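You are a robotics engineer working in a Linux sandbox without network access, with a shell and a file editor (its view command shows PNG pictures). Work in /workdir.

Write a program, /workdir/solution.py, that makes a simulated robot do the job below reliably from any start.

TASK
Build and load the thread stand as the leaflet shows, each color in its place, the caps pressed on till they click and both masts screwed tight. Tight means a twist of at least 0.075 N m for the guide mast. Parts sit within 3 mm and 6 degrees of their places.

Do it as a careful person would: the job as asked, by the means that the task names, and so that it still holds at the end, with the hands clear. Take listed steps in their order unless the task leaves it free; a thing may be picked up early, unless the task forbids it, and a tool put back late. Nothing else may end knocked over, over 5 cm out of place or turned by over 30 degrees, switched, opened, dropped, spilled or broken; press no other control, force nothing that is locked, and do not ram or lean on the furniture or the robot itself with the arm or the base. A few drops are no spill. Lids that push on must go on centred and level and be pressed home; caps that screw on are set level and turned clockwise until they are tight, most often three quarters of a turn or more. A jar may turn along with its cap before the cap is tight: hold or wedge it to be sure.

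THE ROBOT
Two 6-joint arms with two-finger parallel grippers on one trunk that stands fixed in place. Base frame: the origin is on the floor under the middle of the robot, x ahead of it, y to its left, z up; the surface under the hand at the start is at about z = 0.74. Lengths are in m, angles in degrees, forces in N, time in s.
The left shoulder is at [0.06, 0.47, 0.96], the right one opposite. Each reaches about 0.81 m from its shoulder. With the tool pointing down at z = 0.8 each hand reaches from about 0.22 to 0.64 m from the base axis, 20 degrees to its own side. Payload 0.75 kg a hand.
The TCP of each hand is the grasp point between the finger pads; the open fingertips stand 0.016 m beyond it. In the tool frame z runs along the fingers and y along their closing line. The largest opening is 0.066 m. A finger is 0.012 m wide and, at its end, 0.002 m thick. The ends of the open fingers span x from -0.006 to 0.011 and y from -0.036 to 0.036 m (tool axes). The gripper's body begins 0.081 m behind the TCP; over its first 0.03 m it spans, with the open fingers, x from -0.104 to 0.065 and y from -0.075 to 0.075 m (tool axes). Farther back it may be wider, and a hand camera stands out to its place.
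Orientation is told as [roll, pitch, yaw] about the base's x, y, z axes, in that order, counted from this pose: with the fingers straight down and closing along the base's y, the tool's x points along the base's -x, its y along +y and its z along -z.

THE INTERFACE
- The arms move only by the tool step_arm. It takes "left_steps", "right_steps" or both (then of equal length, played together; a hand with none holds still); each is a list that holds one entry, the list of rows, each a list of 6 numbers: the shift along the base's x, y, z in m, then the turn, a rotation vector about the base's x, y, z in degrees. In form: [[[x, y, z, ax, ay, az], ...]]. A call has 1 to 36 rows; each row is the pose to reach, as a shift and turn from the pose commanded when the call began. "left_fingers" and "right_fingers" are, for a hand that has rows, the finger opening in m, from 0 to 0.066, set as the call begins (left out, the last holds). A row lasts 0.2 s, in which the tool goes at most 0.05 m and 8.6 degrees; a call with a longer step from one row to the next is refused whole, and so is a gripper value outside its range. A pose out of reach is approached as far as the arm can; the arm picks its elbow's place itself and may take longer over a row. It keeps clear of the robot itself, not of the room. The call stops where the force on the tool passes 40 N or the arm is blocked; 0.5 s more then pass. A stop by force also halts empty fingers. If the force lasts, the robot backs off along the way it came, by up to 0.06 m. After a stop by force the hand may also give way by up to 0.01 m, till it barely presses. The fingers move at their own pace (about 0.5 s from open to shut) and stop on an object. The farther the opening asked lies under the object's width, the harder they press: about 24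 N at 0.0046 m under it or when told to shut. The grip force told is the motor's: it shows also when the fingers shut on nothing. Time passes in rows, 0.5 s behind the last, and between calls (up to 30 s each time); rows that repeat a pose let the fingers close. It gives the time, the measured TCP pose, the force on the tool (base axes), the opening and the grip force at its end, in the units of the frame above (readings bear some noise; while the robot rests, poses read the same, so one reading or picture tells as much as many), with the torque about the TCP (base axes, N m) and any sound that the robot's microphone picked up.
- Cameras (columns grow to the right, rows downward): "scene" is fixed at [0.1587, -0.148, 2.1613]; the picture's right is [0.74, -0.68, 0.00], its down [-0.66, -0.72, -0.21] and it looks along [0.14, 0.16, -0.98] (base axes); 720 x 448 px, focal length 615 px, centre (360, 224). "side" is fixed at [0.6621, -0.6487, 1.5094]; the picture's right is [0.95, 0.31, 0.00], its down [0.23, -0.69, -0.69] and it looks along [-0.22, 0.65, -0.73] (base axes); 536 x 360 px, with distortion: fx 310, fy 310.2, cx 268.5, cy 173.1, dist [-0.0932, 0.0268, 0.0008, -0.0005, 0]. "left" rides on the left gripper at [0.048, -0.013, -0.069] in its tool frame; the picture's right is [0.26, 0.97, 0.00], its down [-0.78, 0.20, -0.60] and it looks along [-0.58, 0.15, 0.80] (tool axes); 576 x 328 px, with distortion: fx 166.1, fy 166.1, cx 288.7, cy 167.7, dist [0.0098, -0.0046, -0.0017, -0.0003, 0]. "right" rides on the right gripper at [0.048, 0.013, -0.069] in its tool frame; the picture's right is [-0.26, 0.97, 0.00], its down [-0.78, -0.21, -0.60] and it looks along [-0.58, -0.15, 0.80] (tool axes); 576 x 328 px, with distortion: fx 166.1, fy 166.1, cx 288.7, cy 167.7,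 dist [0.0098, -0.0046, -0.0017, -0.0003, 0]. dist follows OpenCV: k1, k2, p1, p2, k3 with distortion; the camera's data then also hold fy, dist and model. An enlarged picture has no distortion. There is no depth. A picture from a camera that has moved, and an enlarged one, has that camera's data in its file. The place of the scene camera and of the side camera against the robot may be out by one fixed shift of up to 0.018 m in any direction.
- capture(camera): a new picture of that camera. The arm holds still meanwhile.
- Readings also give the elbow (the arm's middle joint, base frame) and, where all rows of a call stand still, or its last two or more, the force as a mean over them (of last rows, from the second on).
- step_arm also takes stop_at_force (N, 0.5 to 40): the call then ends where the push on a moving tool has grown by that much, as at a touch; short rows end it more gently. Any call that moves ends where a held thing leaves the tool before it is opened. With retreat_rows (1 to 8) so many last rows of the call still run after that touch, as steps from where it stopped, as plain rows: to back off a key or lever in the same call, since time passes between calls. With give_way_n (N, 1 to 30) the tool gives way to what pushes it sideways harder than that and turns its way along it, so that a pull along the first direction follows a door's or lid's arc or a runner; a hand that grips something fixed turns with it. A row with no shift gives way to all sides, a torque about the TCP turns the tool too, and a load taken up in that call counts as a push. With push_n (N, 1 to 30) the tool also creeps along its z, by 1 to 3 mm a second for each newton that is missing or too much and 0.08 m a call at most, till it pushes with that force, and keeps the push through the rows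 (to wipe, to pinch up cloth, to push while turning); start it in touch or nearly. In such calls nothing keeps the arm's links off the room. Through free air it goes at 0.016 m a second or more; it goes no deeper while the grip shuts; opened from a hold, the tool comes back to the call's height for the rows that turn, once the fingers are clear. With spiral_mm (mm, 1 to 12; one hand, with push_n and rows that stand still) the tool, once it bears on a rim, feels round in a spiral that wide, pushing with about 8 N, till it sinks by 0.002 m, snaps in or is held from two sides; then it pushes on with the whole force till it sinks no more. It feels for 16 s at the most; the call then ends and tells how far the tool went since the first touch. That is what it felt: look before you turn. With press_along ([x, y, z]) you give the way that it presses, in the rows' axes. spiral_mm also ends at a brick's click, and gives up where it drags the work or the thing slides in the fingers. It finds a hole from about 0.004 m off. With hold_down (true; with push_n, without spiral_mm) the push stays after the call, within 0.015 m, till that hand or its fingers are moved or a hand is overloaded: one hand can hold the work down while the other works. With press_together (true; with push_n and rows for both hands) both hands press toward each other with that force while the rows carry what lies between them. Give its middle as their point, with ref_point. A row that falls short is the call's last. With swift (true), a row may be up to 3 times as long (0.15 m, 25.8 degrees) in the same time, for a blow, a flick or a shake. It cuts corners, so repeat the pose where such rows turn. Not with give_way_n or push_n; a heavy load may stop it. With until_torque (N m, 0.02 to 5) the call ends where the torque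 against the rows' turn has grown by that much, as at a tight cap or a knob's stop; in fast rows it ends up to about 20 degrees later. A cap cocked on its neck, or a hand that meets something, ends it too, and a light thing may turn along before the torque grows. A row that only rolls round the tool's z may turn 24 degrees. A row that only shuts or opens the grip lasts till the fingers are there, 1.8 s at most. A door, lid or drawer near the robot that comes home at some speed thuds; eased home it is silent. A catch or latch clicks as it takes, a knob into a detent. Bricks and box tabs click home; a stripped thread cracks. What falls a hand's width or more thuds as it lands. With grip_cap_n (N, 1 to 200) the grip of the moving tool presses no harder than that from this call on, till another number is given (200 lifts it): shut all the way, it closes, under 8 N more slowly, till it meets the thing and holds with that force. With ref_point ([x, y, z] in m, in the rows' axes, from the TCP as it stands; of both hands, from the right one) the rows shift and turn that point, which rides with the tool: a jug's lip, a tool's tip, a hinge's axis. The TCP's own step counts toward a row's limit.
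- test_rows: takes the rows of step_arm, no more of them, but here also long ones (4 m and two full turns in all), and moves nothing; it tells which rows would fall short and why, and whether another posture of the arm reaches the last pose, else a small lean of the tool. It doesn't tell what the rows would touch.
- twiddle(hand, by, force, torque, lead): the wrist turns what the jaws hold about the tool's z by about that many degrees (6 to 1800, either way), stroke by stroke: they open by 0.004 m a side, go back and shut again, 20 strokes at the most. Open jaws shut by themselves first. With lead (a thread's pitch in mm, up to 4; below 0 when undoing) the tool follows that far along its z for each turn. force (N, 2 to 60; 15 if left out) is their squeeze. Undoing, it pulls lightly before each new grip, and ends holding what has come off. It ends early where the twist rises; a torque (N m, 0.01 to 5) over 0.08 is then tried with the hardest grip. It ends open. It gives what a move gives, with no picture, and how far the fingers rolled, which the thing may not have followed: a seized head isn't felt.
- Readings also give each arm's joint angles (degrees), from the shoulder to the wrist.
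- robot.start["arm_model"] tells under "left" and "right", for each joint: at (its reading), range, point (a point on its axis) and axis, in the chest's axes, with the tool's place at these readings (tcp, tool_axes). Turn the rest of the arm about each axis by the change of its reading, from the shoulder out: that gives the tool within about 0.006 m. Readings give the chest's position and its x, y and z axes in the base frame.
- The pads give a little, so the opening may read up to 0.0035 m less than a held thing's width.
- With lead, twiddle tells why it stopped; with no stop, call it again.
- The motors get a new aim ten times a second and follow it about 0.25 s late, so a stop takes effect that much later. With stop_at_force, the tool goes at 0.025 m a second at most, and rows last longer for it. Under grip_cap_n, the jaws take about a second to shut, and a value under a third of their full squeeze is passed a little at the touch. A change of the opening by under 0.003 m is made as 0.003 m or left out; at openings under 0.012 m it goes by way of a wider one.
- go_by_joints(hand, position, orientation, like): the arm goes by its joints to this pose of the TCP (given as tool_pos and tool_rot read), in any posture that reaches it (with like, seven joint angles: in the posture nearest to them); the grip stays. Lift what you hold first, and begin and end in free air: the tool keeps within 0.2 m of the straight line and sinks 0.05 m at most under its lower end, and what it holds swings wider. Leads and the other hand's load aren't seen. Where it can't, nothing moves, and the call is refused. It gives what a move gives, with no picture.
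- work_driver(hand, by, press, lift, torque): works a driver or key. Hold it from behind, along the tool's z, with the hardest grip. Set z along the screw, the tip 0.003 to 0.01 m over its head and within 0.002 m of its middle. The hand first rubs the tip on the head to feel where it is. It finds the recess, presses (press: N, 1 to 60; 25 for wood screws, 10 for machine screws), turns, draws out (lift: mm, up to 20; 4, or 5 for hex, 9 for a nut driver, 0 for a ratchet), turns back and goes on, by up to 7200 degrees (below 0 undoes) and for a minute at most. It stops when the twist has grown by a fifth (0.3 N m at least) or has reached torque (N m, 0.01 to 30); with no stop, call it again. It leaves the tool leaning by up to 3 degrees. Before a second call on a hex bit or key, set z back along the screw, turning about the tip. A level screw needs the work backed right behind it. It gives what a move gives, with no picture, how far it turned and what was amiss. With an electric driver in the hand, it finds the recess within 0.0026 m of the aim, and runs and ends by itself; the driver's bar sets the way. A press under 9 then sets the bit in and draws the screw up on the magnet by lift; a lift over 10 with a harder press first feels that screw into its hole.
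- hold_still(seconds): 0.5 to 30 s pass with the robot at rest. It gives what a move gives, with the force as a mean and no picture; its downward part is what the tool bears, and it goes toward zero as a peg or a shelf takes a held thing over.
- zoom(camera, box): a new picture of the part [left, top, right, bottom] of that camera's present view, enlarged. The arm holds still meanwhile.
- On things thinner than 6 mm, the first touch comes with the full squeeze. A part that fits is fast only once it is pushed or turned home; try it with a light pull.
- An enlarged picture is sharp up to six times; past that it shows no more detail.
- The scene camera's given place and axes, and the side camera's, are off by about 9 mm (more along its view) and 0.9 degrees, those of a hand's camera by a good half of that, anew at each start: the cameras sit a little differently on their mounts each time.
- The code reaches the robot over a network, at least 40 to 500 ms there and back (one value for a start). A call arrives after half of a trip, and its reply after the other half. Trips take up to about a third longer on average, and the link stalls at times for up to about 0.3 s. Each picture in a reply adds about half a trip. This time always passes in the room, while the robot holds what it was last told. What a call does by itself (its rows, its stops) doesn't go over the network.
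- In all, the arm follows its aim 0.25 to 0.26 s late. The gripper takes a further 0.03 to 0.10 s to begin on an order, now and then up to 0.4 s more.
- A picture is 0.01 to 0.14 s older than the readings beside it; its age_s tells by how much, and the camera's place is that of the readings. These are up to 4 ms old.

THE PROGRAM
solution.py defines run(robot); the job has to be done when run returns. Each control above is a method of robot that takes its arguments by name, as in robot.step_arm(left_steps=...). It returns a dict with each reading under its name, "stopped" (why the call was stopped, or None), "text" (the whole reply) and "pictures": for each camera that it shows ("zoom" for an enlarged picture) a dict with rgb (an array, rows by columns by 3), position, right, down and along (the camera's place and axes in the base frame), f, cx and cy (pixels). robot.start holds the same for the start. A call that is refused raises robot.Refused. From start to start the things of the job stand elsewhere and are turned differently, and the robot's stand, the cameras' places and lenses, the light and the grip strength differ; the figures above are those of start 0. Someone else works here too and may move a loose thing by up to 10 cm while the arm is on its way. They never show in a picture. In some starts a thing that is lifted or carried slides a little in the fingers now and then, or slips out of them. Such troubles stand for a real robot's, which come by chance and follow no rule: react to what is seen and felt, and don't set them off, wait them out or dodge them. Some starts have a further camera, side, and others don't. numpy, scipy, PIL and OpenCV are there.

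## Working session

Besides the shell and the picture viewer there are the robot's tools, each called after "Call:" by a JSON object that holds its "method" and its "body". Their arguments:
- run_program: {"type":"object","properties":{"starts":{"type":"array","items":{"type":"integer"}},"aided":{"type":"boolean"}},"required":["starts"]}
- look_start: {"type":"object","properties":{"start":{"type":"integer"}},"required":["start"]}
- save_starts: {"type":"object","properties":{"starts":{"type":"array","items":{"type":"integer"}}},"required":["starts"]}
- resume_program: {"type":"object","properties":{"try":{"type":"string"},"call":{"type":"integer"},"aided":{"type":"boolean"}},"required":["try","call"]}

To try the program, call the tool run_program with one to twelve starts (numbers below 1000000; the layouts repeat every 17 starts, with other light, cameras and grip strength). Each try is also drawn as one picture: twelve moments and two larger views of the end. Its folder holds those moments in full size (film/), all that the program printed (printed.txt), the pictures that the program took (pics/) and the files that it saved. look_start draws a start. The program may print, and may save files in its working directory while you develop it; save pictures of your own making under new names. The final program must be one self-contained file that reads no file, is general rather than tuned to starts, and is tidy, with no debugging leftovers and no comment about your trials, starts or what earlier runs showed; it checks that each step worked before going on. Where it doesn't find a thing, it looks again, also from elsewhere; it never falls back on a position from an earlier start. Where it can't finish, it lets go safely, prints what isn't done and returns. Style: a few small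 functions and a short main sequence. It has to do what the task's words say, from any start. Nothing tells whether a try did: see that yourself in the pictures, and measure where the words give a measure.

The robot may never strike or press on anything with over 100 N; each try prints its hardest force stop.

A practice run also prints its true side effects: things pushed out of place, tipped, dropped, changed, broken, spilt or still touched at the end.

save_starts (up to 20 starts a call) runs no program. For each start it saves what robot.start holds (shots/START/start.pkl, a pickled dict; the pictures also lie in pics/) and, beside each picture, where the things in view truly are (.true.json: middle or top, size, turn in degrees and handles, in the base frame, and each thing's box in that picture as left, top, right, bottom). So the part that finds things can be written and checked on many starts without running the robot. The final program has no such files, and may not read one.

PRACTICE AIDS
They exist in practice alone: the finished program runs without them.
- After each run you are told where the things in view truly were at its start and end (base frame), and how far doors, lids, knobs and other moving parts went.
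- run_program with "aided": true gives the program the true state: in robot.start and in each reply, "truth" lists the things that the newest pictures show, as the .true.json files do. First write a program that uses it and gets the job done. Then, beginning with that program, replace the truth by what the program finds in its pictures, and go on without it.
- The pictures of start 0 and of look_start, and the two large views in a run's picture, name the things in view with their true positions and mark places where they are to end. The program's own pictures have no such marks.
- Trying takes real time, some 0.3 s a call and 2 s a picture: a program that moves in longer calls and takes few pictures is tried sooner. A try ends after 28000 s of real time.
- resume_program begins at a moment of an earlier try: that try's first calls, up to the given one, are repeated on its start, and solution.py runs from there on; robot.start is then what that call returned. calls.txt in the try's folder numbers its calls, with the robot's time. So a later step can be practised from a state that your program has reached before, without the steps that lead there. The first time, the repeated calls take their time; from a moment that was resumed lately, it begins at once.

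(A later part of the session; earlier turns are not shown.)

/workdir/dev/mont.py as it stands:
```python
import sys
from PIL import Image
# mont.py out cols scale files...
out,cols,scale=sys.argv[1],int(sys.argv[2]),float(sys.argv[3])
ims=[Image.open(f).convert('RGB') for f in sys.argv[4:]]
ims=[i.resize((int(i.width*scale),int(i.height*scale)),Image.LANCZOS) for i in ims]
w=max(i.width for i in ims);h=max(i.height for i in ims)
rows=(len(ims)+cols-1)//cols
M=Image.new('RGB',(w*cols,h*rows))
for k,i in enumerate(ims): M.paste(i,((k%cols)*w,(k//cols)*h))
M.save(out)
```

Call:
{"method": "run_program", "body": {"starts": [115,118,116,108,102,103,104,105,106,132,135,113]}}

```text
start 115: the program ran to its end; ended at 2153 s after 1424 calls; force stops 0; side effects: ts cone blue on the floor; picture: runs/040_start115/film.png
truly, at the start (base frame, m): thread stand base middle [0.519, -0.019, 0.759], turned -91.0 degrees; cone pin middle [0.446, -0.289, 0.791], turned -99.0 degrees; cone seat middle [0.378, 0.105, 0.756], turned -80.0 degrees; thread cone middle [0.537, 0.362, 0.775], turned 11.0 degrees; cone pin middle [0.438, -0.338, 0.791], turned -99.0 degrees; cone seat middle [0.376, 0.35, 0.756], turned -9.0 degrees; thread cone middle [0.358, 0.268, 0.775], turned 167.0 degrees; cone pin middle [0.43, -0.388, 0.791], turned -99.0 degrees; cone seat middle [0.439, 0.219, 0.756], turned 163.0 degrees; thread cone middle [0.363, -0.017, 0.775], turned 65.0 degrees; spool pin middle [0.393, -0.306, 0.784], turned -99.0 degrees; thread reel middle [0.681, 0.153, 0.765], turned 76.0 degrees; spool pin middle [0.385, -0.355, 0.784], turned -99.0 degrees; thread reel middle [0.599, 0.224, 0.765], turned 152.0 degrees; wound bobbin middle [0.398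, -0.489, 0.746], turned 124.0 degrees; thread guide middle [0.647, -0.118, 0.756], turned -86.0 degrees
truly, at the end (base frame, m): thread stand base middle [0.519, -0.018, 0.759], turned -89.0 degrees; cone pin middle [0.553, 0.052, 0.793], turned -55.0 degrees; cone seat middle [0.554, -0.087, 0.778], turned -126.0 degrees; thread cone middle [0.554, 0.052, 0.801], turned 0.0 degrees; cone pin middle [0.554, -0.018, 0.793], turned -7.0 degrees; cone seat middle [0.553, 0.052, 0.778], turned -9.0 degrees; thread cone middle [0.554, -0.019, 0.801], turned -164.0 degrees; cone pin middle [0.554, -0.087, 0.793], turned -113.0 degrees; cone seat middle [0.554, -0.018, 0.778], turned -125.0 degrees; thread cone middle [0.609, -0.725, 0.018], turned -76.0 degrees; spool pin middle [0.483, 0.051, 0.786], turned -65.0 degrees; thread reel middle [0.484, 0.051, 0.787], turned 107.0 degrees; spool pin middle [0.485, -0.089, 0.786], turned -77.0 degrees; thread reel middle [0.485, -0.088, 0.787], turned 168.0 degrees; wound bobbin middle [0.484, -0.018, 0.768], turned 59.0 degrees; thread guide middle [0.553, -0.017, 0.927], turned -89.0 degrees
DROP seat at [383.3 106.4 787.7] call 135
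Trying again, as it was dropped.
Trying again, as the right arm was held up (stopped in row 6 (right hand): the held thing left the tool; the c
Trying again, as the right arm was held up (stopped in row 6 (right hand): the held thing left the tool; the c
Trying again, as the blue cone was not found.
Trying again, as the blue cone was not found.
Trying again, as the blue cone was not found.
Trying again, as the blue cone was not found.
SKIP blue cone the blue cone was not found
DROP bobbin at [449.7 -459.0 860.1] call 1010
Trying again, as it was dropped.
CK masts call 1057
DROP mast at [625.6 -257.5 853.8] call 1224
Trying again, as it was dropped.
CK guide call 1398
real time 3407 s, cpu 589 s, calls 1424

start 118: the program ran to its end; ended at 1847 s after 1016 calls; force stops 0; side effects: none; picture: runs/040_start118/film.png
truly, at the start (base frame, m): thread stand base middle [0.525, -0.12, 0.759], turned -91.0 degrees; cone pin middle [0.553, -0.352, 0.791], turned -84.0 degrees; cone seat middle [0.384, 0.344, 0.756], turned -126.0 degrees; thread cone middle [0.583, 0.13, 0.775], turned -82.0 degrees; cone pin middle [0.559, -0.401, 0.791], turned -84.0 degrees; cone seat middle [0.335, 0.127, 0.756], turned 81.0 degrees; thread cone middle [0.513, 0.204, 0.775], turned 149.0 degrees; cone pin middle [0.564, -0.451, 0.791], turned -84.0 degrees; cone seat middle [0.428, 0.192, 0.756], turned 44.0 degrees; thread cone middle [0.405, 0.08, 0.775], turned 159.0 degrees; spool pin middle [0.506, -0.382, 0.784], turned -84.0 degrees; thread reel middle [0.558, 0.327, 0.765], turned -50.0 degrees; spool pin middle [0.512, -0.432, 0.784], turned -84.0 degrees; thread reel middle [0.398, -0.167, 0.765], turned 79.0 degrees; wound bobbin middle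 [0.419, -0.438, 0.746], turned -112.0 degrees; thread guide middle [0.66, -0.068, 0.756], turned -86.0 degrees
truly, at the end (base frame, m): thread stand base middle [0.518, -0.114, 0.759], turned -89.0 degrees; cone pin middle [0.552, -0.044, 0.793], turned -42.0 degrees; cone seat middle [0.552, -0.044, 0.778], turned -178.0 degrees; thread cone middle [0.552, -0.045, 0.801], turned -58.0 degrees; cone pin middle [0.553, -0.113, 0.793], turned -14.0 degrees; cone seat middle [0.554, -0.183, 0.778], turned 11.0 degrees; thread cone middle [0.553, -0.113, 0.801], turned 106.0 degrees; cone pin middle [0.554, -0.183, 0.793], turned -47.0 degrees; cone seat middle [0.553, -0.113, 0.778], turned 59.0 degrees; thread cone middle [0.554, -0.184, 0.801], turned 130.0 degrees; spool pin middle [0.481, -0.045, 0.786], turned -8.0 degrees; thread reel middle [0.482, -0.045, 0.787], turned -47.0 degrees; spool pin middle [0.484, -0.185, 0.786], turned -78.0 degrees; thread reel middle [0.484, -0.185, 0.787], turned 80.0 degrees; wound bobbin middle [0.483, -0.115, 0.768], turned -132.0 degrees; thread guide middle [0.553, -0.113, 0.927], turned -89.0 degrees
DROP yellow cone at [511.1 187.3 835.8] call 251
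Trying again, as it was dropped.
DROP spool pin at [508.6 -435.4 831.0] call 370
Trying again, as it was dropped.
DROP cap at [503.4 -243.8 861.1] call 493
Trying again, as it was dropped.
CK masts call 570
CK guide call 990
real time 3205 s, cpu 373 s, calls 1016

start 116: the program ran to its end; ended at 927 s after 566 calls; force stops 0; side effects: none; picture: runs/040_start116/film.png
truly, at the start (base frame, m): thread stand base middle [0.509, -0.17, 0.759], turned -86.0 degrees; cone pin middle [0.55, -0.37, 0.791], turned -90.0 degrees; cone seat middle [0.515, 0.088, 0.756], turned -167.0 degrees; thread cone middle [0.579, 0.201, 0.775], turned 46.0 degrees; cone pin middle [0.55, -0.42, 0.791], turned -90.0 degrees; cone seat middle [0.382, 0.015, 0.756], turned 73.0 degrees; thread cone middle [0.622, 0.125, 0.775], turned 114.0 degrees; cone pin middle [0.55, -0.47, 0.791], turned -90.0 degrees; cone seat middle [0.402, 0.134, 0.756], turned 57.0 degrees; thread cone middle [0.397, 0.288, 0.775], turned -129.0 degrees; spool pin middle [0.5, -0.395, 0.784], turned -90.0 degrees; thread reel middle [0.618, 0.021, 0.765], turned 77.0 degrees; spool pin middle [0.5, -0.445, 0.784], turned -90.0 degrees; thread reel middle [0.421, 0.205, 0.765], turned 20.0 degrees; wound bobbin middle [0.648, -0.374, 0.746], turned -146.0 degrees; thread guide middle [0.697, -0.132, 0.756], turned -99.0 degrees
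truly, at the end (base frame, m): thread stand base middle [0.51, -0.17, 0.759], turned -86.0 degrees; cone pin middle [0.54, -0.099, 0.793], turned 153.0 degrees; cone seat middle [0.545, -0.168, 0.778], turned 153.0 degrees; thread cone middle [0.54, -0.099, 0.801], turned 47.0 degrees; cone pin middle [0.545, -0.168, 0.793], turned -46.0 degrees; cone seat middle [0.55, -0.237, 0.778], turned 33.0 degrees; thread cone middle [0.546, -0.168, 0.801], turned 102.0 degrees; cone pin middle [0.55, -0.237, 0.793], turned -58.0 degrees; cone seat middle [0.54, -0.099, 0.778], turned 4.0 degrees; thread cone middle [0.551, -0.237, 0.801], turned 164.0 degrees; spool pin middle [0.494, -0.172, 0.8], turned -65.0 degrees; thread reel middle [0.618, 0.021, 0.765], turned 77.0 degrees; spool pin middle [0.5, -0.445, 0.784], turned -90.0 degrees; thread reel middle [0.421, 0.205, 0.765], turned 20.0 degrees; wound bobbin middle [0.648, -0.374, 0.746], turned -146.0 degrees; thread guide middle [0.697, -0.132, 0.756], turned -99.0 degrees
DROP cone pin at [564.3 -266.8 852.8] call 56
Trying again, as it was dropped.
DROP spool pin at [492.0 -175.4 908.1] call 378
Trying again, as it was dropped.
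Trying again, as no hand can bring the spool pin to its place.
Trying again, as no hand can bring the spool pin to its place.
Trying again, as no hand can bring the spool pin to its place.
Trying again, as no hand can bring the spool pin to its place.
Trying again, as no hand can bring the spool pin to its place.
Giving up, as no hand can bring the spool pin to its place. Not in place: guide, cap, cap, green reel, pink re
real time 1324 s, cpu 190 s, calls 566

start 108: the program ran to its end; ended at 1784 s after 938 calls; force stops 0; side effects: none; picture: runs/040_start108/film.png
truly, at the start (base frame, m): thread stand base middle [0.471, -0.091, 0.759], turned -87.0 degrees; cone pin middle [0.443, -0.293, 0.791], turned -73.0 degrees; cone seat middle [0.333, 0.167, 0.756], turned -47.0 degrees; thread cone middle [0.715, 0.135, 0.775], turned -92.0 degrees; cone pin middle [0.458, -0.341, 0.791], turned -73.0 degrees; cone seat middle [0.314, 0.026, 0.756], turned -49.0 degrees; thread cone middle [0.565, 0.257, 0.775], turned -136.0 degrees; cone pin middle [0.472, -0.389, 0.791], turned -73.0 degrees; cone seat middle [0.489, 0.392, 0.756], turned 170.0 degrees; thread cone middle [0.352, 0.333, 0.775], turned -111.0 degrees; spool pin middle [0.403, -0.331, 0.784], turned -73.0 degrees; thread reel middle [0.634, 0.131, 0.765], turned -159.0 degrees; spool pin middle [0.417, -0.379, 0.784], turned -73.0 degrees; thread reel middle [0.357, -0.175, 0.765], turned -83.0 degrees; wound bobbin middle [0.296, -0.139, 0.746], turned -19.0 degrees; thread guide middle [0.604, -0.09, 0.756], turned -91.0 degrees
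truly, at the end (base frame, m): thread stand base middle [0.465, -0.091, 0.759], turned -86.0 degrees; cone pin middle [0.495, -0.019, 0.793], turned -3.0 degrees; cone seat middle [0.499, -0.088, 0.778], turned -111.0 degrees; thread cone middle [0.496, -0.019, 0.801], turned -82.0 degrees; cone pin middle [0.499, -0.089, 0.793], turned -29.0 degrees; cone seat middle [0.504, -0.158, 0.778], turned -74.0 degrees; thread cone middle [0.5, -0.089, 0.801], turned 150.0 degrees; cone pin middle [0.504, -0.159, 0.793], turned -42.0 degrees; cone seat middle [0.495, -0.019, 0.778], turned 106.0 degrees; thread cone middle [0.505, -0.158, 0.801], turned -165.0 degrees; spool pin middle [0.425, -0.023, 0.786], turned -133.0 degrees; thread reel middle [0.426, -0.023, 0.787], turned -169.0 degrees; spool pin middle [0.434, -0.163, 0.786], turned -69.0 degrees; thread reel middle [0.434, -0.163, 0.787], turned -82.0 degrees; wound bobbin middle [0.43, -0.093, 0.768], turned -39.0 degrees; thread guide middle [0.499, -0.089, 0.927], turned -86.0 degrees
Trying again, as the seat is not where it was.
DROP blue cone at [324.1 -80.5 810.6] call 240
Trying again, as it was dropped.
DROP spool pin at [448.0 -109.6 852.2] call 342
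Trying again, as it was dropped.
DROP green reel at [630.8 125.9 803.1] call 460
Trying again, as it was dropped.
CK masts call 603
CK guide call 915
real time 3068 s, cpu 337 s, calls 938

start 102: the program ran to its end; ended at 752 s after 485 calls; force stops 0; side effects: none; picture: runs/040_start102/film.png
truly, at the start (base frame, m): thread stand base middle [0.468, 0.061, 0.759], turned -84.0 degrees; cone pin middle [0.533, -0.159, 0.791], turned -104.0 degrees; cone seat middle [0.414, 0.306, 0.756], turned 6.0 degrees; thread cone middle [0.564, 0.338, 0.775], turned 146.0 degrees; cone pin middle [0.521, -0.208, 0.791], turned -104.0 degrees; cone seat middle [0.321, 0.059, 0.756], turned 83.0 degrees; thread cone middle [0.699, 0.26, 0.775], turned -1.0 degrees; cone pin middle [0.508, -0.256, 0.791], turned -104.0 degrees; cone seat middle [0.337, 0.381, 0.756], turned 1.0 degrees; thread cone middle [0.427, 0.394, 0.775], turned 168.0 degrees; spool pin middle [0.478, -0.171, 0.784], turned -104.0 degrees; thread reel middle [0.465, 0.493, 0.765], turned 62.0 degrees; spool pin middle [0.466, -0.22, 0.784], turned -104.0 degrees; thread reel middle [0.348, 0.48, 0.765], turned -20.0 degrees; wound bobbin middle [0.483, -0.37, 0.746], turned 80.0 degrees; thread guide middle [0.64, 0.045, 0.756], turned -89.0 degrees
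truly, at the end (base frame, m): thread stand base middle [0.468, 0.061, 0.759], turned -84.0 degrees; cone pin middle [0.496, 0.134, 0.793], turned -51.0 degrees; cone seat middle [0.502, 0.064, 0.778], turned -31.0 degrees; thread cone middle [0.496, 0.133, 0.801], turned 116.0 degrees; cone pin middle [0.503, 0.064, 0.793], turned -128.0 degrees; cone seat middle [0.511, -0.005, 0.778], turned 55.0 degrees; thread cone middle [0.502, 0.064, 0.801], turned -11.0 degrees; cone pin middle [0.511, -0.006, 0.793], turned -100.0 degrees; cone seat middle [0.496, 0.134, 0.778], turned -93.0 degrees; thread cone middle [0.511, -0.006, 0.801], turned 92.0 degrees; spool pin middle [0.425, 0.126, 0.786], turned -12.0 degrees; thread reel middle [0.465, 0.493, 0.765], turned 62.0 degrees; spool pin middle [0.454, -0.052, 0.8], turned -117.0 degrees; thread reel middle [0.348, 0.48, 0.765], turned -20.0 degrees; wound bobbin middle [0.483, -0.37, 0.746], turned 80.0 degrees; thread guide middle [0.64, 0.045, 0.756], turned -89.0 degrees
DROP yellow cone at [692.7 258.9 830.6] call 248
Trying again, as it was dropped.
DROP spool pin at [449.6 -52.1 847.5] call 367
Trying again, as it was dropped.
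Trying again, as no hand can bring the spool pin to its place.
Trying again, as no hand can bring the spool pin to its place.
Trying again, as no hand can bring the spool pin to its place.
Trying again, as no hand can bring the spool pin to its place.
Trying again, as no hand can bring the spool pin to its place.
Giving up, as no hand can bring the spool pin to its place. Not in place: guide, cap, cap, green reel, pink re
real time 1155 s, cpu 162 s, calls 485

start 103: the program ran to its end; ended at 1833 s after 935 calls; force stops 0; side effects: none; picture: runs/040_start103/film.png
truly, at the start (base frame, m): thread stand base middle [0.468, -0.067, 0.759], turned -86.0 degrees; cone pin middle [0.537, -0.292, 0.791], turned -98.0 degrees; cone seat middle [0.313, -0.073, 0.756], turned 101.0 degrees; thread cone middle [0.563, 0.15, 0.775], turned -128.0 degrees; cone pin middle [0.53, -0.342, 0.791], turned -98.0 degrees; cone seat middle [0.519, 0.311, 0.756], turned -73.0 degrees; thread cone middle [0.392, 0.209, 0.775], turned -57.0 degrees; cone pin middle [0.523, -0.391, 0.791], turned -98.0 degrees; cone seat middle [0.352, 0.389, 0.756], turned 32.0 degrees; thread cone middle [0.701, -0.107, 0.775], turned -55.0 degrees; spool pin middle [0.484, -0.31, 0.784], turned -98.0 degrees; thread reel middle [0.307, 0.097, 0.765], turned 27.0 degrees; spool pin middle [0.477, -0.36, 0.784], turned -98.0 degrees; thread reel middle [0.334, 0.008, 0.765], turned -139.0 degrees; wound bobbin middle [0.405, -0.358, 0.746], turned -63.0 degrees; thread guide middle [0.604, -0.097, 0.756], turned -87.0 degrees
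truly, at the end (base frame, m): thread stand base middle [0.464, -0.066, 0.759], turned -85.0 degrees; cone pin middle [0.493, 0.006, 0.793], turned -41.0 degrees; cone seat middle [0.504, -0.133, 0.778], turned 87.0 degrees; thread cone middle [0.493, 0.006, 0.801], turned -144.0 degrees; cone pin middle [0.499, -0.063, 0.793], turned -41.0 degrees; cone seat middle [0.499, -0.064, 0.778], turned -62.0 degrees; thread cone middle [0.499, -0.064, 0.801], turned -59.0 degrees; cone pin middle [0.504, -0.133, 0.793], turned -93.0 degrees; cone seat middle [0.494, 0.006, 0.778], turned -44.0 degrees; thread cone middle [0.639, -0.042, 0.758], turned 31.0 degrees; spool pin middle [0.424, 0.001, 0.786], turned -41.0 degrees; thread reel middle [0.424, 0.001, 0.787], turned 12.0 degrees; spool pin middle [0.435, -0.138, 0.786], turned -70.0 degrees; thread reel middle [0.435, -0.138, 0.787], turned -150.0 degrees; wound bobbin middle [0.429, -0.069, 0.768], turned -43.0 degrees; thread guide middle [0.498, -0.063, 0.927], turned -85.0 degrees
DROP seat at [482.8 339.5 823.9] call 178
Trying again, as it was dropped.
DROP blue cone at [666.0 -71.3 847.2] call 231
Trying again, as it was dropped.
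Trying again, as no hand can bring the blue cone to its place.
Trying again, as no hand can bring the blue cone to its place.
Trying again, as no hand can bring the blue cone to its place.
Trying again, as no hand can bring the blue cone to its place.
Trying again, as no hand can bring the blue cone to its place.
SKIP blue cone no hand can bring the blue cone to its place
DROP cap at [427.6 -211.2 842.0] call 478
Trying again, as it was dropped.
CK masts call 585
CK guide call 909
real time 2904 s, cpu 347 s, calls 935

start 104: the program ran to its end; ended at 324 s after 187 calls; force stops 0; side effects: none; picture: runs/040_start104/film.png
truly, at the start (base frame, m): thread stand base middle [0.465, 0.05, 0.759], turned -90.0 degrees; cone pin middle [0.5, -0.17, 0.791], turned -90.0 degrees; cone seat middle [0.321, 0.301, 0.756], turned 116.0 degrees; thread cone middle [0.62, 0.218, 0.775], turned -53.0 degrees; cone pin middle [0.5, -0.22, 0.791], turned -90.0 degrees; cone seat middle [0.418, 0.387, 0.756], turned 137.0 degrees; thread cone middle [0.592, 0.506, 0.775], turned -158.0 degrees; cone pin middle [0.5, -0.27, 0.791], turned -90.0 degrees; cone seat middle [0.407, 0.547, 0.756], turned -123.0 degrees; thread cone middle [0.45, 0.292, 0.775], turned -114.0 degrees; spool pin middle [0.45, -0.195, 0.784], turned -90.0 degrees; thread reel middle [0.318, 0.201, 0.765], turned 161.0 degrees; spool pin middle [0.45, -0.245, 0.784], turned -90.0 degrees; thread reel middle [0.305, 0.106, 0.765], turned 148.0 degrees; wound bobbin middle [0.594, -0.255, 0.746], turned -88.0 degrees; thread guide middle [0.602, -0.007, 0.756], turned -86.0 degrees
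truly, at the end (base frame, m): thread stand base middle [0.465, 0.05, 0.759], turned -90.0 degrees; cone pin middle [0.5, 0.12, 0.793], turned -50.0 degrees; cone seat middle [0.321, 0.301, 0.756], turned 116.0 degrees; thread cone middle [0.62, 0.218, 0.775], turned -53.0 degrees; cone pin middle [0.566, -0.093, 0.766], turned 96.0 degrees; cone seat middle [0.418, 0.387, 0.756], turned 137.0 degrees; thread cone middle [0.592, 0.506, 0.775], turned -158.0 degrees; cone pin middle [0.5, -0.271, 0.791], turned -90.0 degrees; cone seat middle [0.407, 0.547, 0.756], turned -123.0 degrees; thread cone middle [0.45, 0.292, 0.775], turned -114.0 degrees; spool pin middle [0.45, -0.196, 0.784], turned -90.0 degrees; thread reel middle [0.318, 0.201, 0.765], turned 161.0 degrees; spool pin middle [0.45, -0.246, 0.784], turned -90.0 degrees; thread reel middle [0.305, 0.106, 0.765], turned 148.0 degrees; wound bobbin middle [0.594, -0.255, 0.746], turned -88.0 degrees; thread guide middle [0.602, -0.007, 0.756], turned -86.0 degrees
DROP cone pin at [516.7 -82.8 867.7] call 82
Trying again, as it was dropped.
Trying again, as no hand can bring the cone pin to its place.
Trying again, as no hand can bring the cone pin to its place.
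Trying again, as no hand can bring the cone pin to its place.
Trying again, as no hand can bring the cone pin to its place.
Trying again, as no hand can bring the cone pin to its place.
Giving up, as no hand can bring the cone pin to its place. Not in place: guide, cap, cap, red cone, blue cone,
real time 540 s, cpu 76 s, calls 187

start 105: the program ran to its end; ended at 1869 s after 963 calls; force stops 0; side effects: none; picture: runs/040_start105/film.png
truly, at the start (base frame, m): thread stand base middle [0.473, -0.047, 0.759], turned -90.0 degrees; cone pin middle [0.49, -0.255, 0.791], turned -91.0 degrees; cone seat middle [0.433, 0.23, 0.756], turned 53.0 degrees; thread cone middle [0.36, -0.009, 0.775], turned 11.0 degrees; cone pin middle [0.489, -0.305, 0.791], turned -91.0 degrees; cone seat middle [0.388, 0.34, 0.756], turned -22.0 degrees; thread cone middle [0.582, 0.299, 0.775], turned 3.0 degrees; cone pin middle [0.489, -0.355, 0.791], turned -91.0 degrees; cone seat middle [0.309, 0.239, 0.756], turned -41.0 degrees; thread cone middle [0.46, 0.435, 0.775], turned 47.0 degrees; spool pin middle [0.44, -0.28, 0.784], turned -91.0 degrees; thread reel middle [0.515, 0.296, 0.765], turned -108.0 degrees; spool pin middle [0.439, -0.33, 0.784], turned -91.0 degrees; thread reel middle [0.343, 0.165, 0.765], turned 139.0 degrees; wound bobbin middle [0.317, -0.355, 0.746], turned -176.0 degrees; thread guide middle [0.616, -0.02, 0.756], turned -78.0 degrees
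truly, at the end (base frame, m): thread stand base middle [0.468, -0.045, 0.759], turned -89.0 degrees; cone pin middle [0.554, 0.138, 0.754], turned -40.0 degrees; cone seat middle [0.506, -0.114, 0.778], turned 11.0 degrees; thread cone middle [0.554, 0.105, 0.763], turned 157.0 degrees; cone pin middle [0.504, -0.044, 0.793], turned -30.0 degrees; cone seat middle [0.555, 0.082, 0.768], turned -80.0 degrees; thread cone middle [0.503, -0.045, 0.801], turned 116.0 degrees; cone pin middle [0.505, -0.114, 0.793], turned -44.0 degrees; cone seat middle [0.504, -0.044, 0.778], turned 8.0 degrees; thread cone middle [0.506, -0.114, 0.801], turned -31.0 degrees; spool pin middle [0.432, 0.024, 0.786], turned -26.0 degrees; thread reel middle [0.432, 0.024, 0.787], turned 124.0 degrees; spool pin middle [0.435, -0.116, 0.786], turned -76.0 degrees; thread reel middle [0.436, -0.116, 0.787], turned 152.0 degrees; wound bobbin middle [0.434, -0.046, 0.768], turned -173.0 degrees; thread guide middle [0.503, -0.044, 0.927], turned -89.0 degrees
Trying again, as the seat is not where it was.
DROP yellow cone at [583.5 239.3 873.9] call 269
Trying again, as it was dropped.
DROP pink reel at [338.8 162.4 801.5] call 415
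Trying again, as it was dropped.
CK masts call 581
DROP mast at [541.5 74.5 897.9] call 591
Trying again, as it was dropped.
CK guide call 939
real time 2958 s, cpu 353 s, calls 963

start 106: the program ran to its end; ended at 732 s after 435 calls; force stops 0; side effects: none; picture: runs/040_start106/film.png
truly, at the start (base frame, m): thread stand base middle [0.475, -0.008, 0.759], turned 89.0 degrees; cone pin middle [0.503, -0.231, 0.791], turned -95.0 degrees; cone seat middle [0.324, -0.126, 0.756], turned 158.0 degrees; thread cone middle [0.35, 0.432, 0.775], turned -129.0 degrees; cone pin middle [0.498, -0.28, 0.791], turned -95.0 degrees; cone seat middle [0.56, 0.476, 0.756], turned -155.0 degrees; thread cone middle [0.515, 0.274, 0.775], turned -5.0 degrees; cone pin middle [0.494, -0.33, 0.791], turned -95.0 degrees; cone seat middle [0.302, 0.201, 0.756], turned -23.0 degrees; thread cone middle [0.386, 0.29, 0.775], turned -9.0 degrees; spool pin middle [0.451, -0.251, 0.784], turned -95.0 degrees; thread reel middle [0.581, 0.391, 0.765], turned -177.0 degrees; spool pin middle [0.447, -0.301, 0.784], turned -95.0 degrees; thread reel middle [0.584, 0.18, 0.765], turned -104.0 degrees; wound bobbin middle [0.675, -0.215, 0.746], turned 77.0 degrees; thread guide middle [0.617, -0.019, 0.756], turned -80.0 degrees
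truly, at the end (base frame, m): thread stand base middle [0.475, -0.008, 0.759], turned 89.0 degrees; cone pin middle [0.441, 0.062, 0.793], turned 105.0 degrees; cone seat middle [0.44, -0.077, 0.778], turned 154.0 degrees; thread cone middle [0.438, -0.077, 0.801], turned -160.0 degrees; cone pin middle [0.44, -0.006, 0.793], turned -66.0 degrees; cone seat middle [0.442, 0.062, 0.778], turned 162.0 degrees; thread cone middle [0.44, -0.005, 0.801], turned -40.0 degrees; cone pin middle [0.439, -0.077, 0.793], turned -55.0 degrees; cone seat middle [0.44, -0.006, 0.778], turned 19.0 degrees; thread cone middle [0.442, 0.061, 0.801], turned -38.0 degrees; spool pin middle [0.481, -0.163, 0.744], turned -91.0 degrees; thread reel middle [0.581, 0.391, 0.765], turned -177.0 degrees; spool pin middle [0.446, -0.303, 0.784], turned -94.0 degrees; thread reel middle [0.584, 0.18, 0.765], turned -104.0 degrees; wound bobbin middle [0.675, -0.215, 0.746], turned 77.0 degrees; thread guide middle [0.617, -0.019, 0.756], turned -80.0 degrees
DROP cone pin at [507.3 -92.5 851.4] call 56
Trying again, as it was dropped.
DROP spool pin at [510.6 -177.5 872.0] call 308
Trying again, as it was dropped.
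Trying again, as no hand can bring the spool pin to its place.
Trying again, as no hand can bring the spool pin to its place.
Trying again, as no hand can bring the spool pin to its place.
Trying again, as no hand can bring the spool pin to its place.
Trying again, as no hand can bring the spool pin to its place.
Giving up, as no hand can bring the spool pin to its place. Not in place: guide, cap, cap, pink reel, green re
real time 1091 s, cpu 161 s, calls 435

start 132: the program ran to its end; ended at 362 s after 244 calls; force stops 0; side effects: none; picture: runs/040_start132/film.png
truly, at the start (base frame, m): thread stand base middle [0.519, -0.018, 0.759], turned -91.0 degrees; cone pin middle [0.446, -0.289, 0.791], turned -99.0 degrees; cone seat middle [0.378, 0.105, 0.756], turned -80.0 degrees; thread cone middle [0.537, 0.362, 0.775], turned 11.0 degrees; cone pin middle [0.438, -0.338, 0.791], turned -99.0 degrees; cone seat middle [0.375, 0.35, 0.756], turned -9.0 degrees; thread cone middle [0.358, 0.268, 0.775], turned 167.0 degrees; cone pin middle [0.43, -0.388, 0.791], turned -99.0 degrees; cone seat middle [0.439, 0.219, 0.756], turned 163.0 degrees; thread cone middle [0.363, -0.017, 0.775], turned 65.0 degrees; spool pin middle [0.393, -0.306, 0.784], turned -99.0 degrees; thread reel middle [0.681, 0.154, 0.765], turned 76.0 degrees; spool pin middle [0.385, -0.355, 0.784], turned -99.0 degrees; thread reel middle [0.599, 0.224, 0.765], turned 152.0 degrees; wound bobbin middle [0.398, -0.489, 0.746], turned 124.0 degrees; thread guide middle [0.647, -0.117, 0.756], turned -86.0 degrees
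truly, at the end (base frame, m): thread stand base middle [0.519, -0.018, 0.759], turned -91.0 degrees; cone pin middle [0.555, 0.051, 0.793], turned -67.0 degrees; cone seat middle [0.378, 0.105, 0.756], turned -80.0 degrees; thread cone middle [0.537, 0.362, 0.775], turned 11.0 degrees; cone pin middle [0.554, -0.019, 0.793], turned -5.0 degrees; cone seat middle [0.375, 0.35, 0.756], turned -9.0 degrees; thread cone middle [0.358, 0.268, 0.775], turned 167.0 degrees; cone pin middle [0.619, -0.086, 0.744], turned 166.0 degrees; cone seat middle [0.439, 0.219, 0.756], turned 163.0 degrees; thread cone middle [0.363, -0.017, 0.775], turned 65.0 degrees; spool pin middle [0.393, -0.305, 0.784], turned -99.0 degrees; thread reel middle [0.681, 0.154, 0.765], turned 76.0 degrees; spool pin middle [0.385, -0.355, 0.784], turned -99.0 degrees; thread reel middle [0.599, 0.224, 0.765], turned 152.0 degrees; wound bobbin middle [0.398, -0.489, 0.746], turned 124.0 degrees; thread guide middle [0.648, -0.117, 0.756], turned -87.0 degrees
DROP cone pin at [503.3 -291.5 861.1] call 107
Trying again, as it was dropped.
Trying again, as no hand can bring the cone pin to its place.
Trying again, as no hand can bring the cone pin to its place.
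Trying again, as the cone pin does not sit in its place.
Trying again, as no hand can bring the cone pin to its place.
Trying again, as no hand can bring the cone pin to its place.
Giving up, as no hand can bring the cone pin to its place. Not in place: guide, cap, cap, blue cone, red cone,
real time 628 s, cpu 87 s, calls 244

start 135: the program ran to its end; ended at 1836 s after 1079 calls; force stops 0; side effects: none; picture: runs/040_start135/film.png
truly, at the start (base frame, m): thread stand base middle [0.525, -0.12, 0.759], turned -91.0 degrees; cone pin middle [0.553, -0.352, 0.791], turned -84.0 degrees; cone seat middle [0.384, 0.344, 0.756], turned -126.0 degrees; thread cone middle [0.583, 0.13, 0.775], turned -82.0 degrees; cone pin middle [0.559, -0.401, 0.791], turned -84.0 degrees; cone seat middle [0.335, 0.127, 0.756], turned 81.0 degrees; thread cone middle [0.513, 0.204, 0.775], turned 149.0 degrees; cone pin middle [0.564, -0.451, 0.791], turned -84.0 degrees; cone seat middle [0.428, 0.192, 0.756], turned 44.0 degrees; thread cone middle [0.405, 0.08, 0.775], turned 159.0 degrees; spool pin middle [0.506, -0.382, 0.784], turned -84.0 degrees; thread reel middle [0.558, 0.327, 0.765], turned -50.0 degrees; spool pin middle [0.512, -0.432, 0.784], turned -84.0 degrees; thread reel middle [0.398, -0.167, 0.765], turned 79.0 degrees; wound bobbin middle [0.419, -0.438, 0.746], turned -112.0 degrees; thread guide middle [0.66, -0.068, 0.756], turned -86.0 degrees
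truly, at the end (base frame, m): thread stand base middle [0.518, -0.115, 0.759], turned -90.0 degrees; cone pin middle [0.553, -0.045, 0.793], turned -30.0 degrees; cone seat middle [0.553, -0.044, 0.778], turned -179.0 degrees; thread cone middle [0.554, -0.045, 0.801], turned -60.0 degrees; cone pin middle [0.553, -0.115, 0.793], turned -14.0 degrees; cone seat middle [0.554, -0.185, 0.778], turned 43.0 degrees; thread cone middle [0.554, -0.114, 0.801], turned 121.0 degrees; cone pin middle [0.554, -0.185, 0.793], turned -45.0 degrees; cone seat middle [0.553, -0.115, 0.778], turned 44.0 degrees; thread cone middle [0.555, -0.186, 0.801], turned 123.0 degrees; spool pin middle [0.483, -0.045, 0.786], turned -16.0 degrees; thread reel middle [0.483, -0.045, 0.787], turned -47.0 degrees; spool pin middle [0.484, -0.185, 0.786], turned -58.0 degrees; thread reel middle [0.484, -0.185, 0.787], turned 83.0 degrees; wound bobbin middle [0.484, -0.115, 0.768], turned -102.0 degrees; thread guide middle [0.554, -0.114, 0.927], turned -90.0 degrees
DROP seat at [334.9 122.3 816.6] call 128
Trying again, as it was dropped.
Trying again, as the pink reel is not where it was.
DROP pink reel at [394.1 -72.0 801.8] call 433
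Trying again, as it was dropped.
DROP bobbin at [436.9 -448.4 845.0] call 563
Trying again, as it was dropped.
CK masts call 609
CK guide call 1043
real time 3223 s, cpu 401 s, calls 1079

start 113: the program ran to its end; ended at 694 s after 484 calls; force stops 0; side effects: none; picture: runs/040_start113/film.png
truly, at the start (base frame, m): thread stand base middle [0.478, -0.012, 0.759], turned -89.0 degrees; cone pin middle [0.434, -0.219, 0.791], turned -100.0 degrees; cone seat middle [0.313, 0.318, 0.756], turned -86.0 degrees; thread cone middle [0.409, 0.382, 0.775], turned -174.0 degrees; cone pin middle [0.425, -0.268, 0.791], turned -100.0 degrees; cone seat middle [0.356, 0.081, 0.756], turned -49.0 degrees; thread cone middle [0.437, 0.205, 0.775], turned -92.0 degrees; cone pin middle [0.416, -0.317, 0.791], turned -100.0 degrees; cone seat middle [0.356, 0.205, 0.756], turned 122.0 degrees; thread cone middle [0.501, 0.315, 0.775], turned 166.0 degrees; spool pin middle [0.38, -0.234, 0.784], turned -100.0 degrees; thread reel middle [0.626, 0.375, 0.765], turned -17.0 degrees; spool pin middle [0.371, -0.284, 0.784], turned -100.0 degrees; thread reel middle [0.588, 0.483, 0.765], turned 153.0 degrees; wound bobbin middle [0.3, -0.203, 0.746], turned -169.0 degrees; thread guide middle [0.614, 0.035, 0.756], turned -94.0 degrees
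truly, at the end (base frame, m): thread stand base middle [0.478, -0.012, 0.759], turned -89.0 degrees; cone pin middle [0.512, 0.058, 0.793], turned -2.0 degrees; cone seat middle [0.512, 0.058, 0.778], turned -126.0 degrees; thread cone middle [0.513, 0.058, 0.801], turned 170.0 degrees; cone pin middle [0.513, -0.012, 0.793], turned -34.0 degrees; cone seat middle [0.514, -0.082, 0.778], turned -75.0 degrees; thread cone middle [0.513, -0.012, 0.801], turned -52.0 degrees; cone pin middle [0.514, -0.082, 0.793], turned -96.0 degrees; cone seat middle [0.513, -0.012, 0.778], turned 134.0 degrees; thread cone middle [0.514, -0.084, 0.801], turned 97.0 degrees; spool pin middle [0.441, 0.057, 0.786], turned -117.0 degrees; thread reel middle [0.626, 0.375, 0.765], turned -17.0 degrees; spool pin middle [0.442, -0.201, 0.768], turned 169.0 degrees; thread reel middle [0.588, 0.483, 0.765], turned 153.0 degrees; wound bobbin middle [0.3, -0.203, 0.746], turned -169.0 degrees; thread guide middle [0.614, 0.035, 0.756], turned -94.0 degrees
DROP seat at [351.8 309.5 846.8] call 187
Trying again, as it was dropped.
DROP spool pin at [425.6 -163.3 855.5] call 344
Trying again, as it was dropped.
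Trying again, as no hand can bring the spool pin to its place.
Trying again, as no hand can bring the spool pin to its place.
Trying again, as no hand can bring the spool pin to its place.
Trying again, as no hand can bring the spool pin to its place.
Trying again, as no hand can bring the spool pin to its place.
Giving up, as no hand can bring the spool pin to its place. Not in place: guide, cap, cap, green reel, pink re
real time 1121 s, cpu 166 s, calls 484
```

```bash
cd /workdir; for s in 116 102 104 106 132 113; do echo "--$s"; tac runs/040_start$s/trace.txt | sed '/^DROP/q' | tac | grep "pin\|Trying" | grep -v "#[0-9]* s cone_pin\|Giving" | cut -c1-120 | head -9; done; F=""; for s in 116 102 104 106 132 113; do n=$(grep "see.* [lr] .*_pin" runs/040_start$s/trace.txt | tail -1 | awk '{print $2}'); F="$F runs/040_start$s/see_$(printf %04d $n).jpg"; done; python dev/mont.py /tmp/m.jpg 3 1 $F
```

```text
--116
DROP spool pin at [492.0 -175.4 908.1] call 378
Trying again, as it was dropped.
   see 284 #383 r spool_pin n92 sh 0.04 sur 0.3 d[-0.0 -0.1 -0.5] r[-0.4 -0.4 0.0]
   see 285 #385 r spool_pin n95 sh 0.03 sur 0.4 d[0.3 0.1 0.5] r[-0.2 0.5 -0.0]
   see 286 #387 r spool_pin n93 sh 0.07 sur 0.7 d[-0.3 -0.6 -1.6] r[-0.6 -0.0 -0.0]
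#397 scan spool pin |73L,83L,72L,74L,77L
#397 scan spool pin |73L,83L,72L,74L,77L
#397 scan spool pin |73L,83L,72L,74L,77L
#409 scan spool pin |67L,67L,84L,90L,76L
--102
DROP spool pin at [449.6 -52.1 847.5] call 367
Trying again, as it was dropped.
   see 280 #372 r spool_pin n92 sh 0.06 sur 0.2 d[-0.1 0.2 0.0] r[0.0 0.0 -0.0]
   see 281 #374 r spool_pin n92 sh 0.02 sur 0.1 d[0.2 0.1 0.0] r[-0.0 -0.0 -0.0]
   see 282 #376 r spool_pin n92 sh 0.09 sur 0.6 d[-0.2 -0.5 0.1] r[-0.2 -0.9 -0.0]
#386 scan spool pin |81L,77L,83L,77L,76L
#386 scan spool pin |81L,77L,83L,77L,76L
#386 scan spool pin |81L,77L,83L,77L,76L
#399 scan spool pin |105L,64L,64L,84L,102L
--104
DROP cone pin at [516.7 -82.8 867.7] call 82
Trying again, as it was dropped.
#96 scan cone pin |105L,85L,86L,95L,94L
#96 scan cone pin |105L,85L,86L,95L,94L
#96 scan cone pin |105L,85L,86L,95L,94L
   see 71 #101 r cone_pin n0 sh 0.00 sur 0.0 d[0.0 0.0 0.0] r[0.0 0.0 0.0]
   see 72 #101 r cone_pin n0 sh 0.00 sur 0.0 d[0.0 0.0 0.0] r[0.0 0.0 0.0]
   rethink cone pin d[-3.1 2.3 106.1] r[179.9 -0.0 -0.8] sh 0.84 -> 0.84 merit x1.04
   see 73 #103 r cone_pin n36 sh 0.88 sur 1.5 d[-0.5 5.7 2.5] r[-0.1 0.2 0.1] MOVED 9
--106
DROP spool pin at [510.6 -177.5 872.0] call 308
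Trying again, as it was dropped.
#324 scan spool pin |92L,91L,80L,87L,75L
#324 scan spool pin |92L,91L,80L,87L,75L
#324 scan spool pin |92L,91L,80L,87L,75L
#336 scan spool pin |84L,85L,82L,71L,77L
#336 scan spool pin |84L,85L,82L,71L,77L
#336 scan spool pin |84L,85L,82L,71L,77L
#346 scan spool pin |71L,60L,59L,65L,59L
--132
DROP cone pin at [503.3 -291.5 861.1] call 107
Trying again, as it was dropped.
#121 scan cone pin |115L,86L,89L,84L,88L
#121 scan cone pin |115L,86L,89L,84L,88L
   rethink cone pin d[8.4 -1.7 96.7] r[-180.0 0.0 -1.5] sh 0.43 -> 0.54 merit x1.63
   see 89 #125 r cone_pin n85 sh 0.50 sur 2.5 d[8.8 1.7 -6.6] r[0.0 0.5 0.0]
Trying again, as no hand can bring the cone pin to its place.
   see 108 #139 r cone_pin n86 sh 0.46 sur 1.1 d[1.6 0.9 -1.0] r[-0.1 0.5 0.0]
Trying again, as no hand can bring the cone pin to its place.
--113
DROP spool pin at [425.6 -163.3 855.5] call 344
Trying again, as it was dropped.
   see 264 #349 r spool_pin n92 sh 0.05 sur 0.2 d[0.0 -0.1 -0.0] r[0.2 0.1 0.0]
   see 265 #351 r spool_pin n92 sh 0.02 sur 0.4 d[-0.6 0.0 -0.1] r[-0.1 -0.4 0.0]
   see 266 #353 r spool_pin n92 sh 0.09 sur 0.8 d[0.3 0.7 -0.6] r[1.2 0.1 0.0]
#363 scan spool pin |89L,88L,81L,82L,73L
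#363 scan spool pin |89L,88L,81L,82L,73L
#363 scan spool pin |89L,88L,81L,82L,73L
#375 scan spool pin |86L,73L,91L,85L,64L
```

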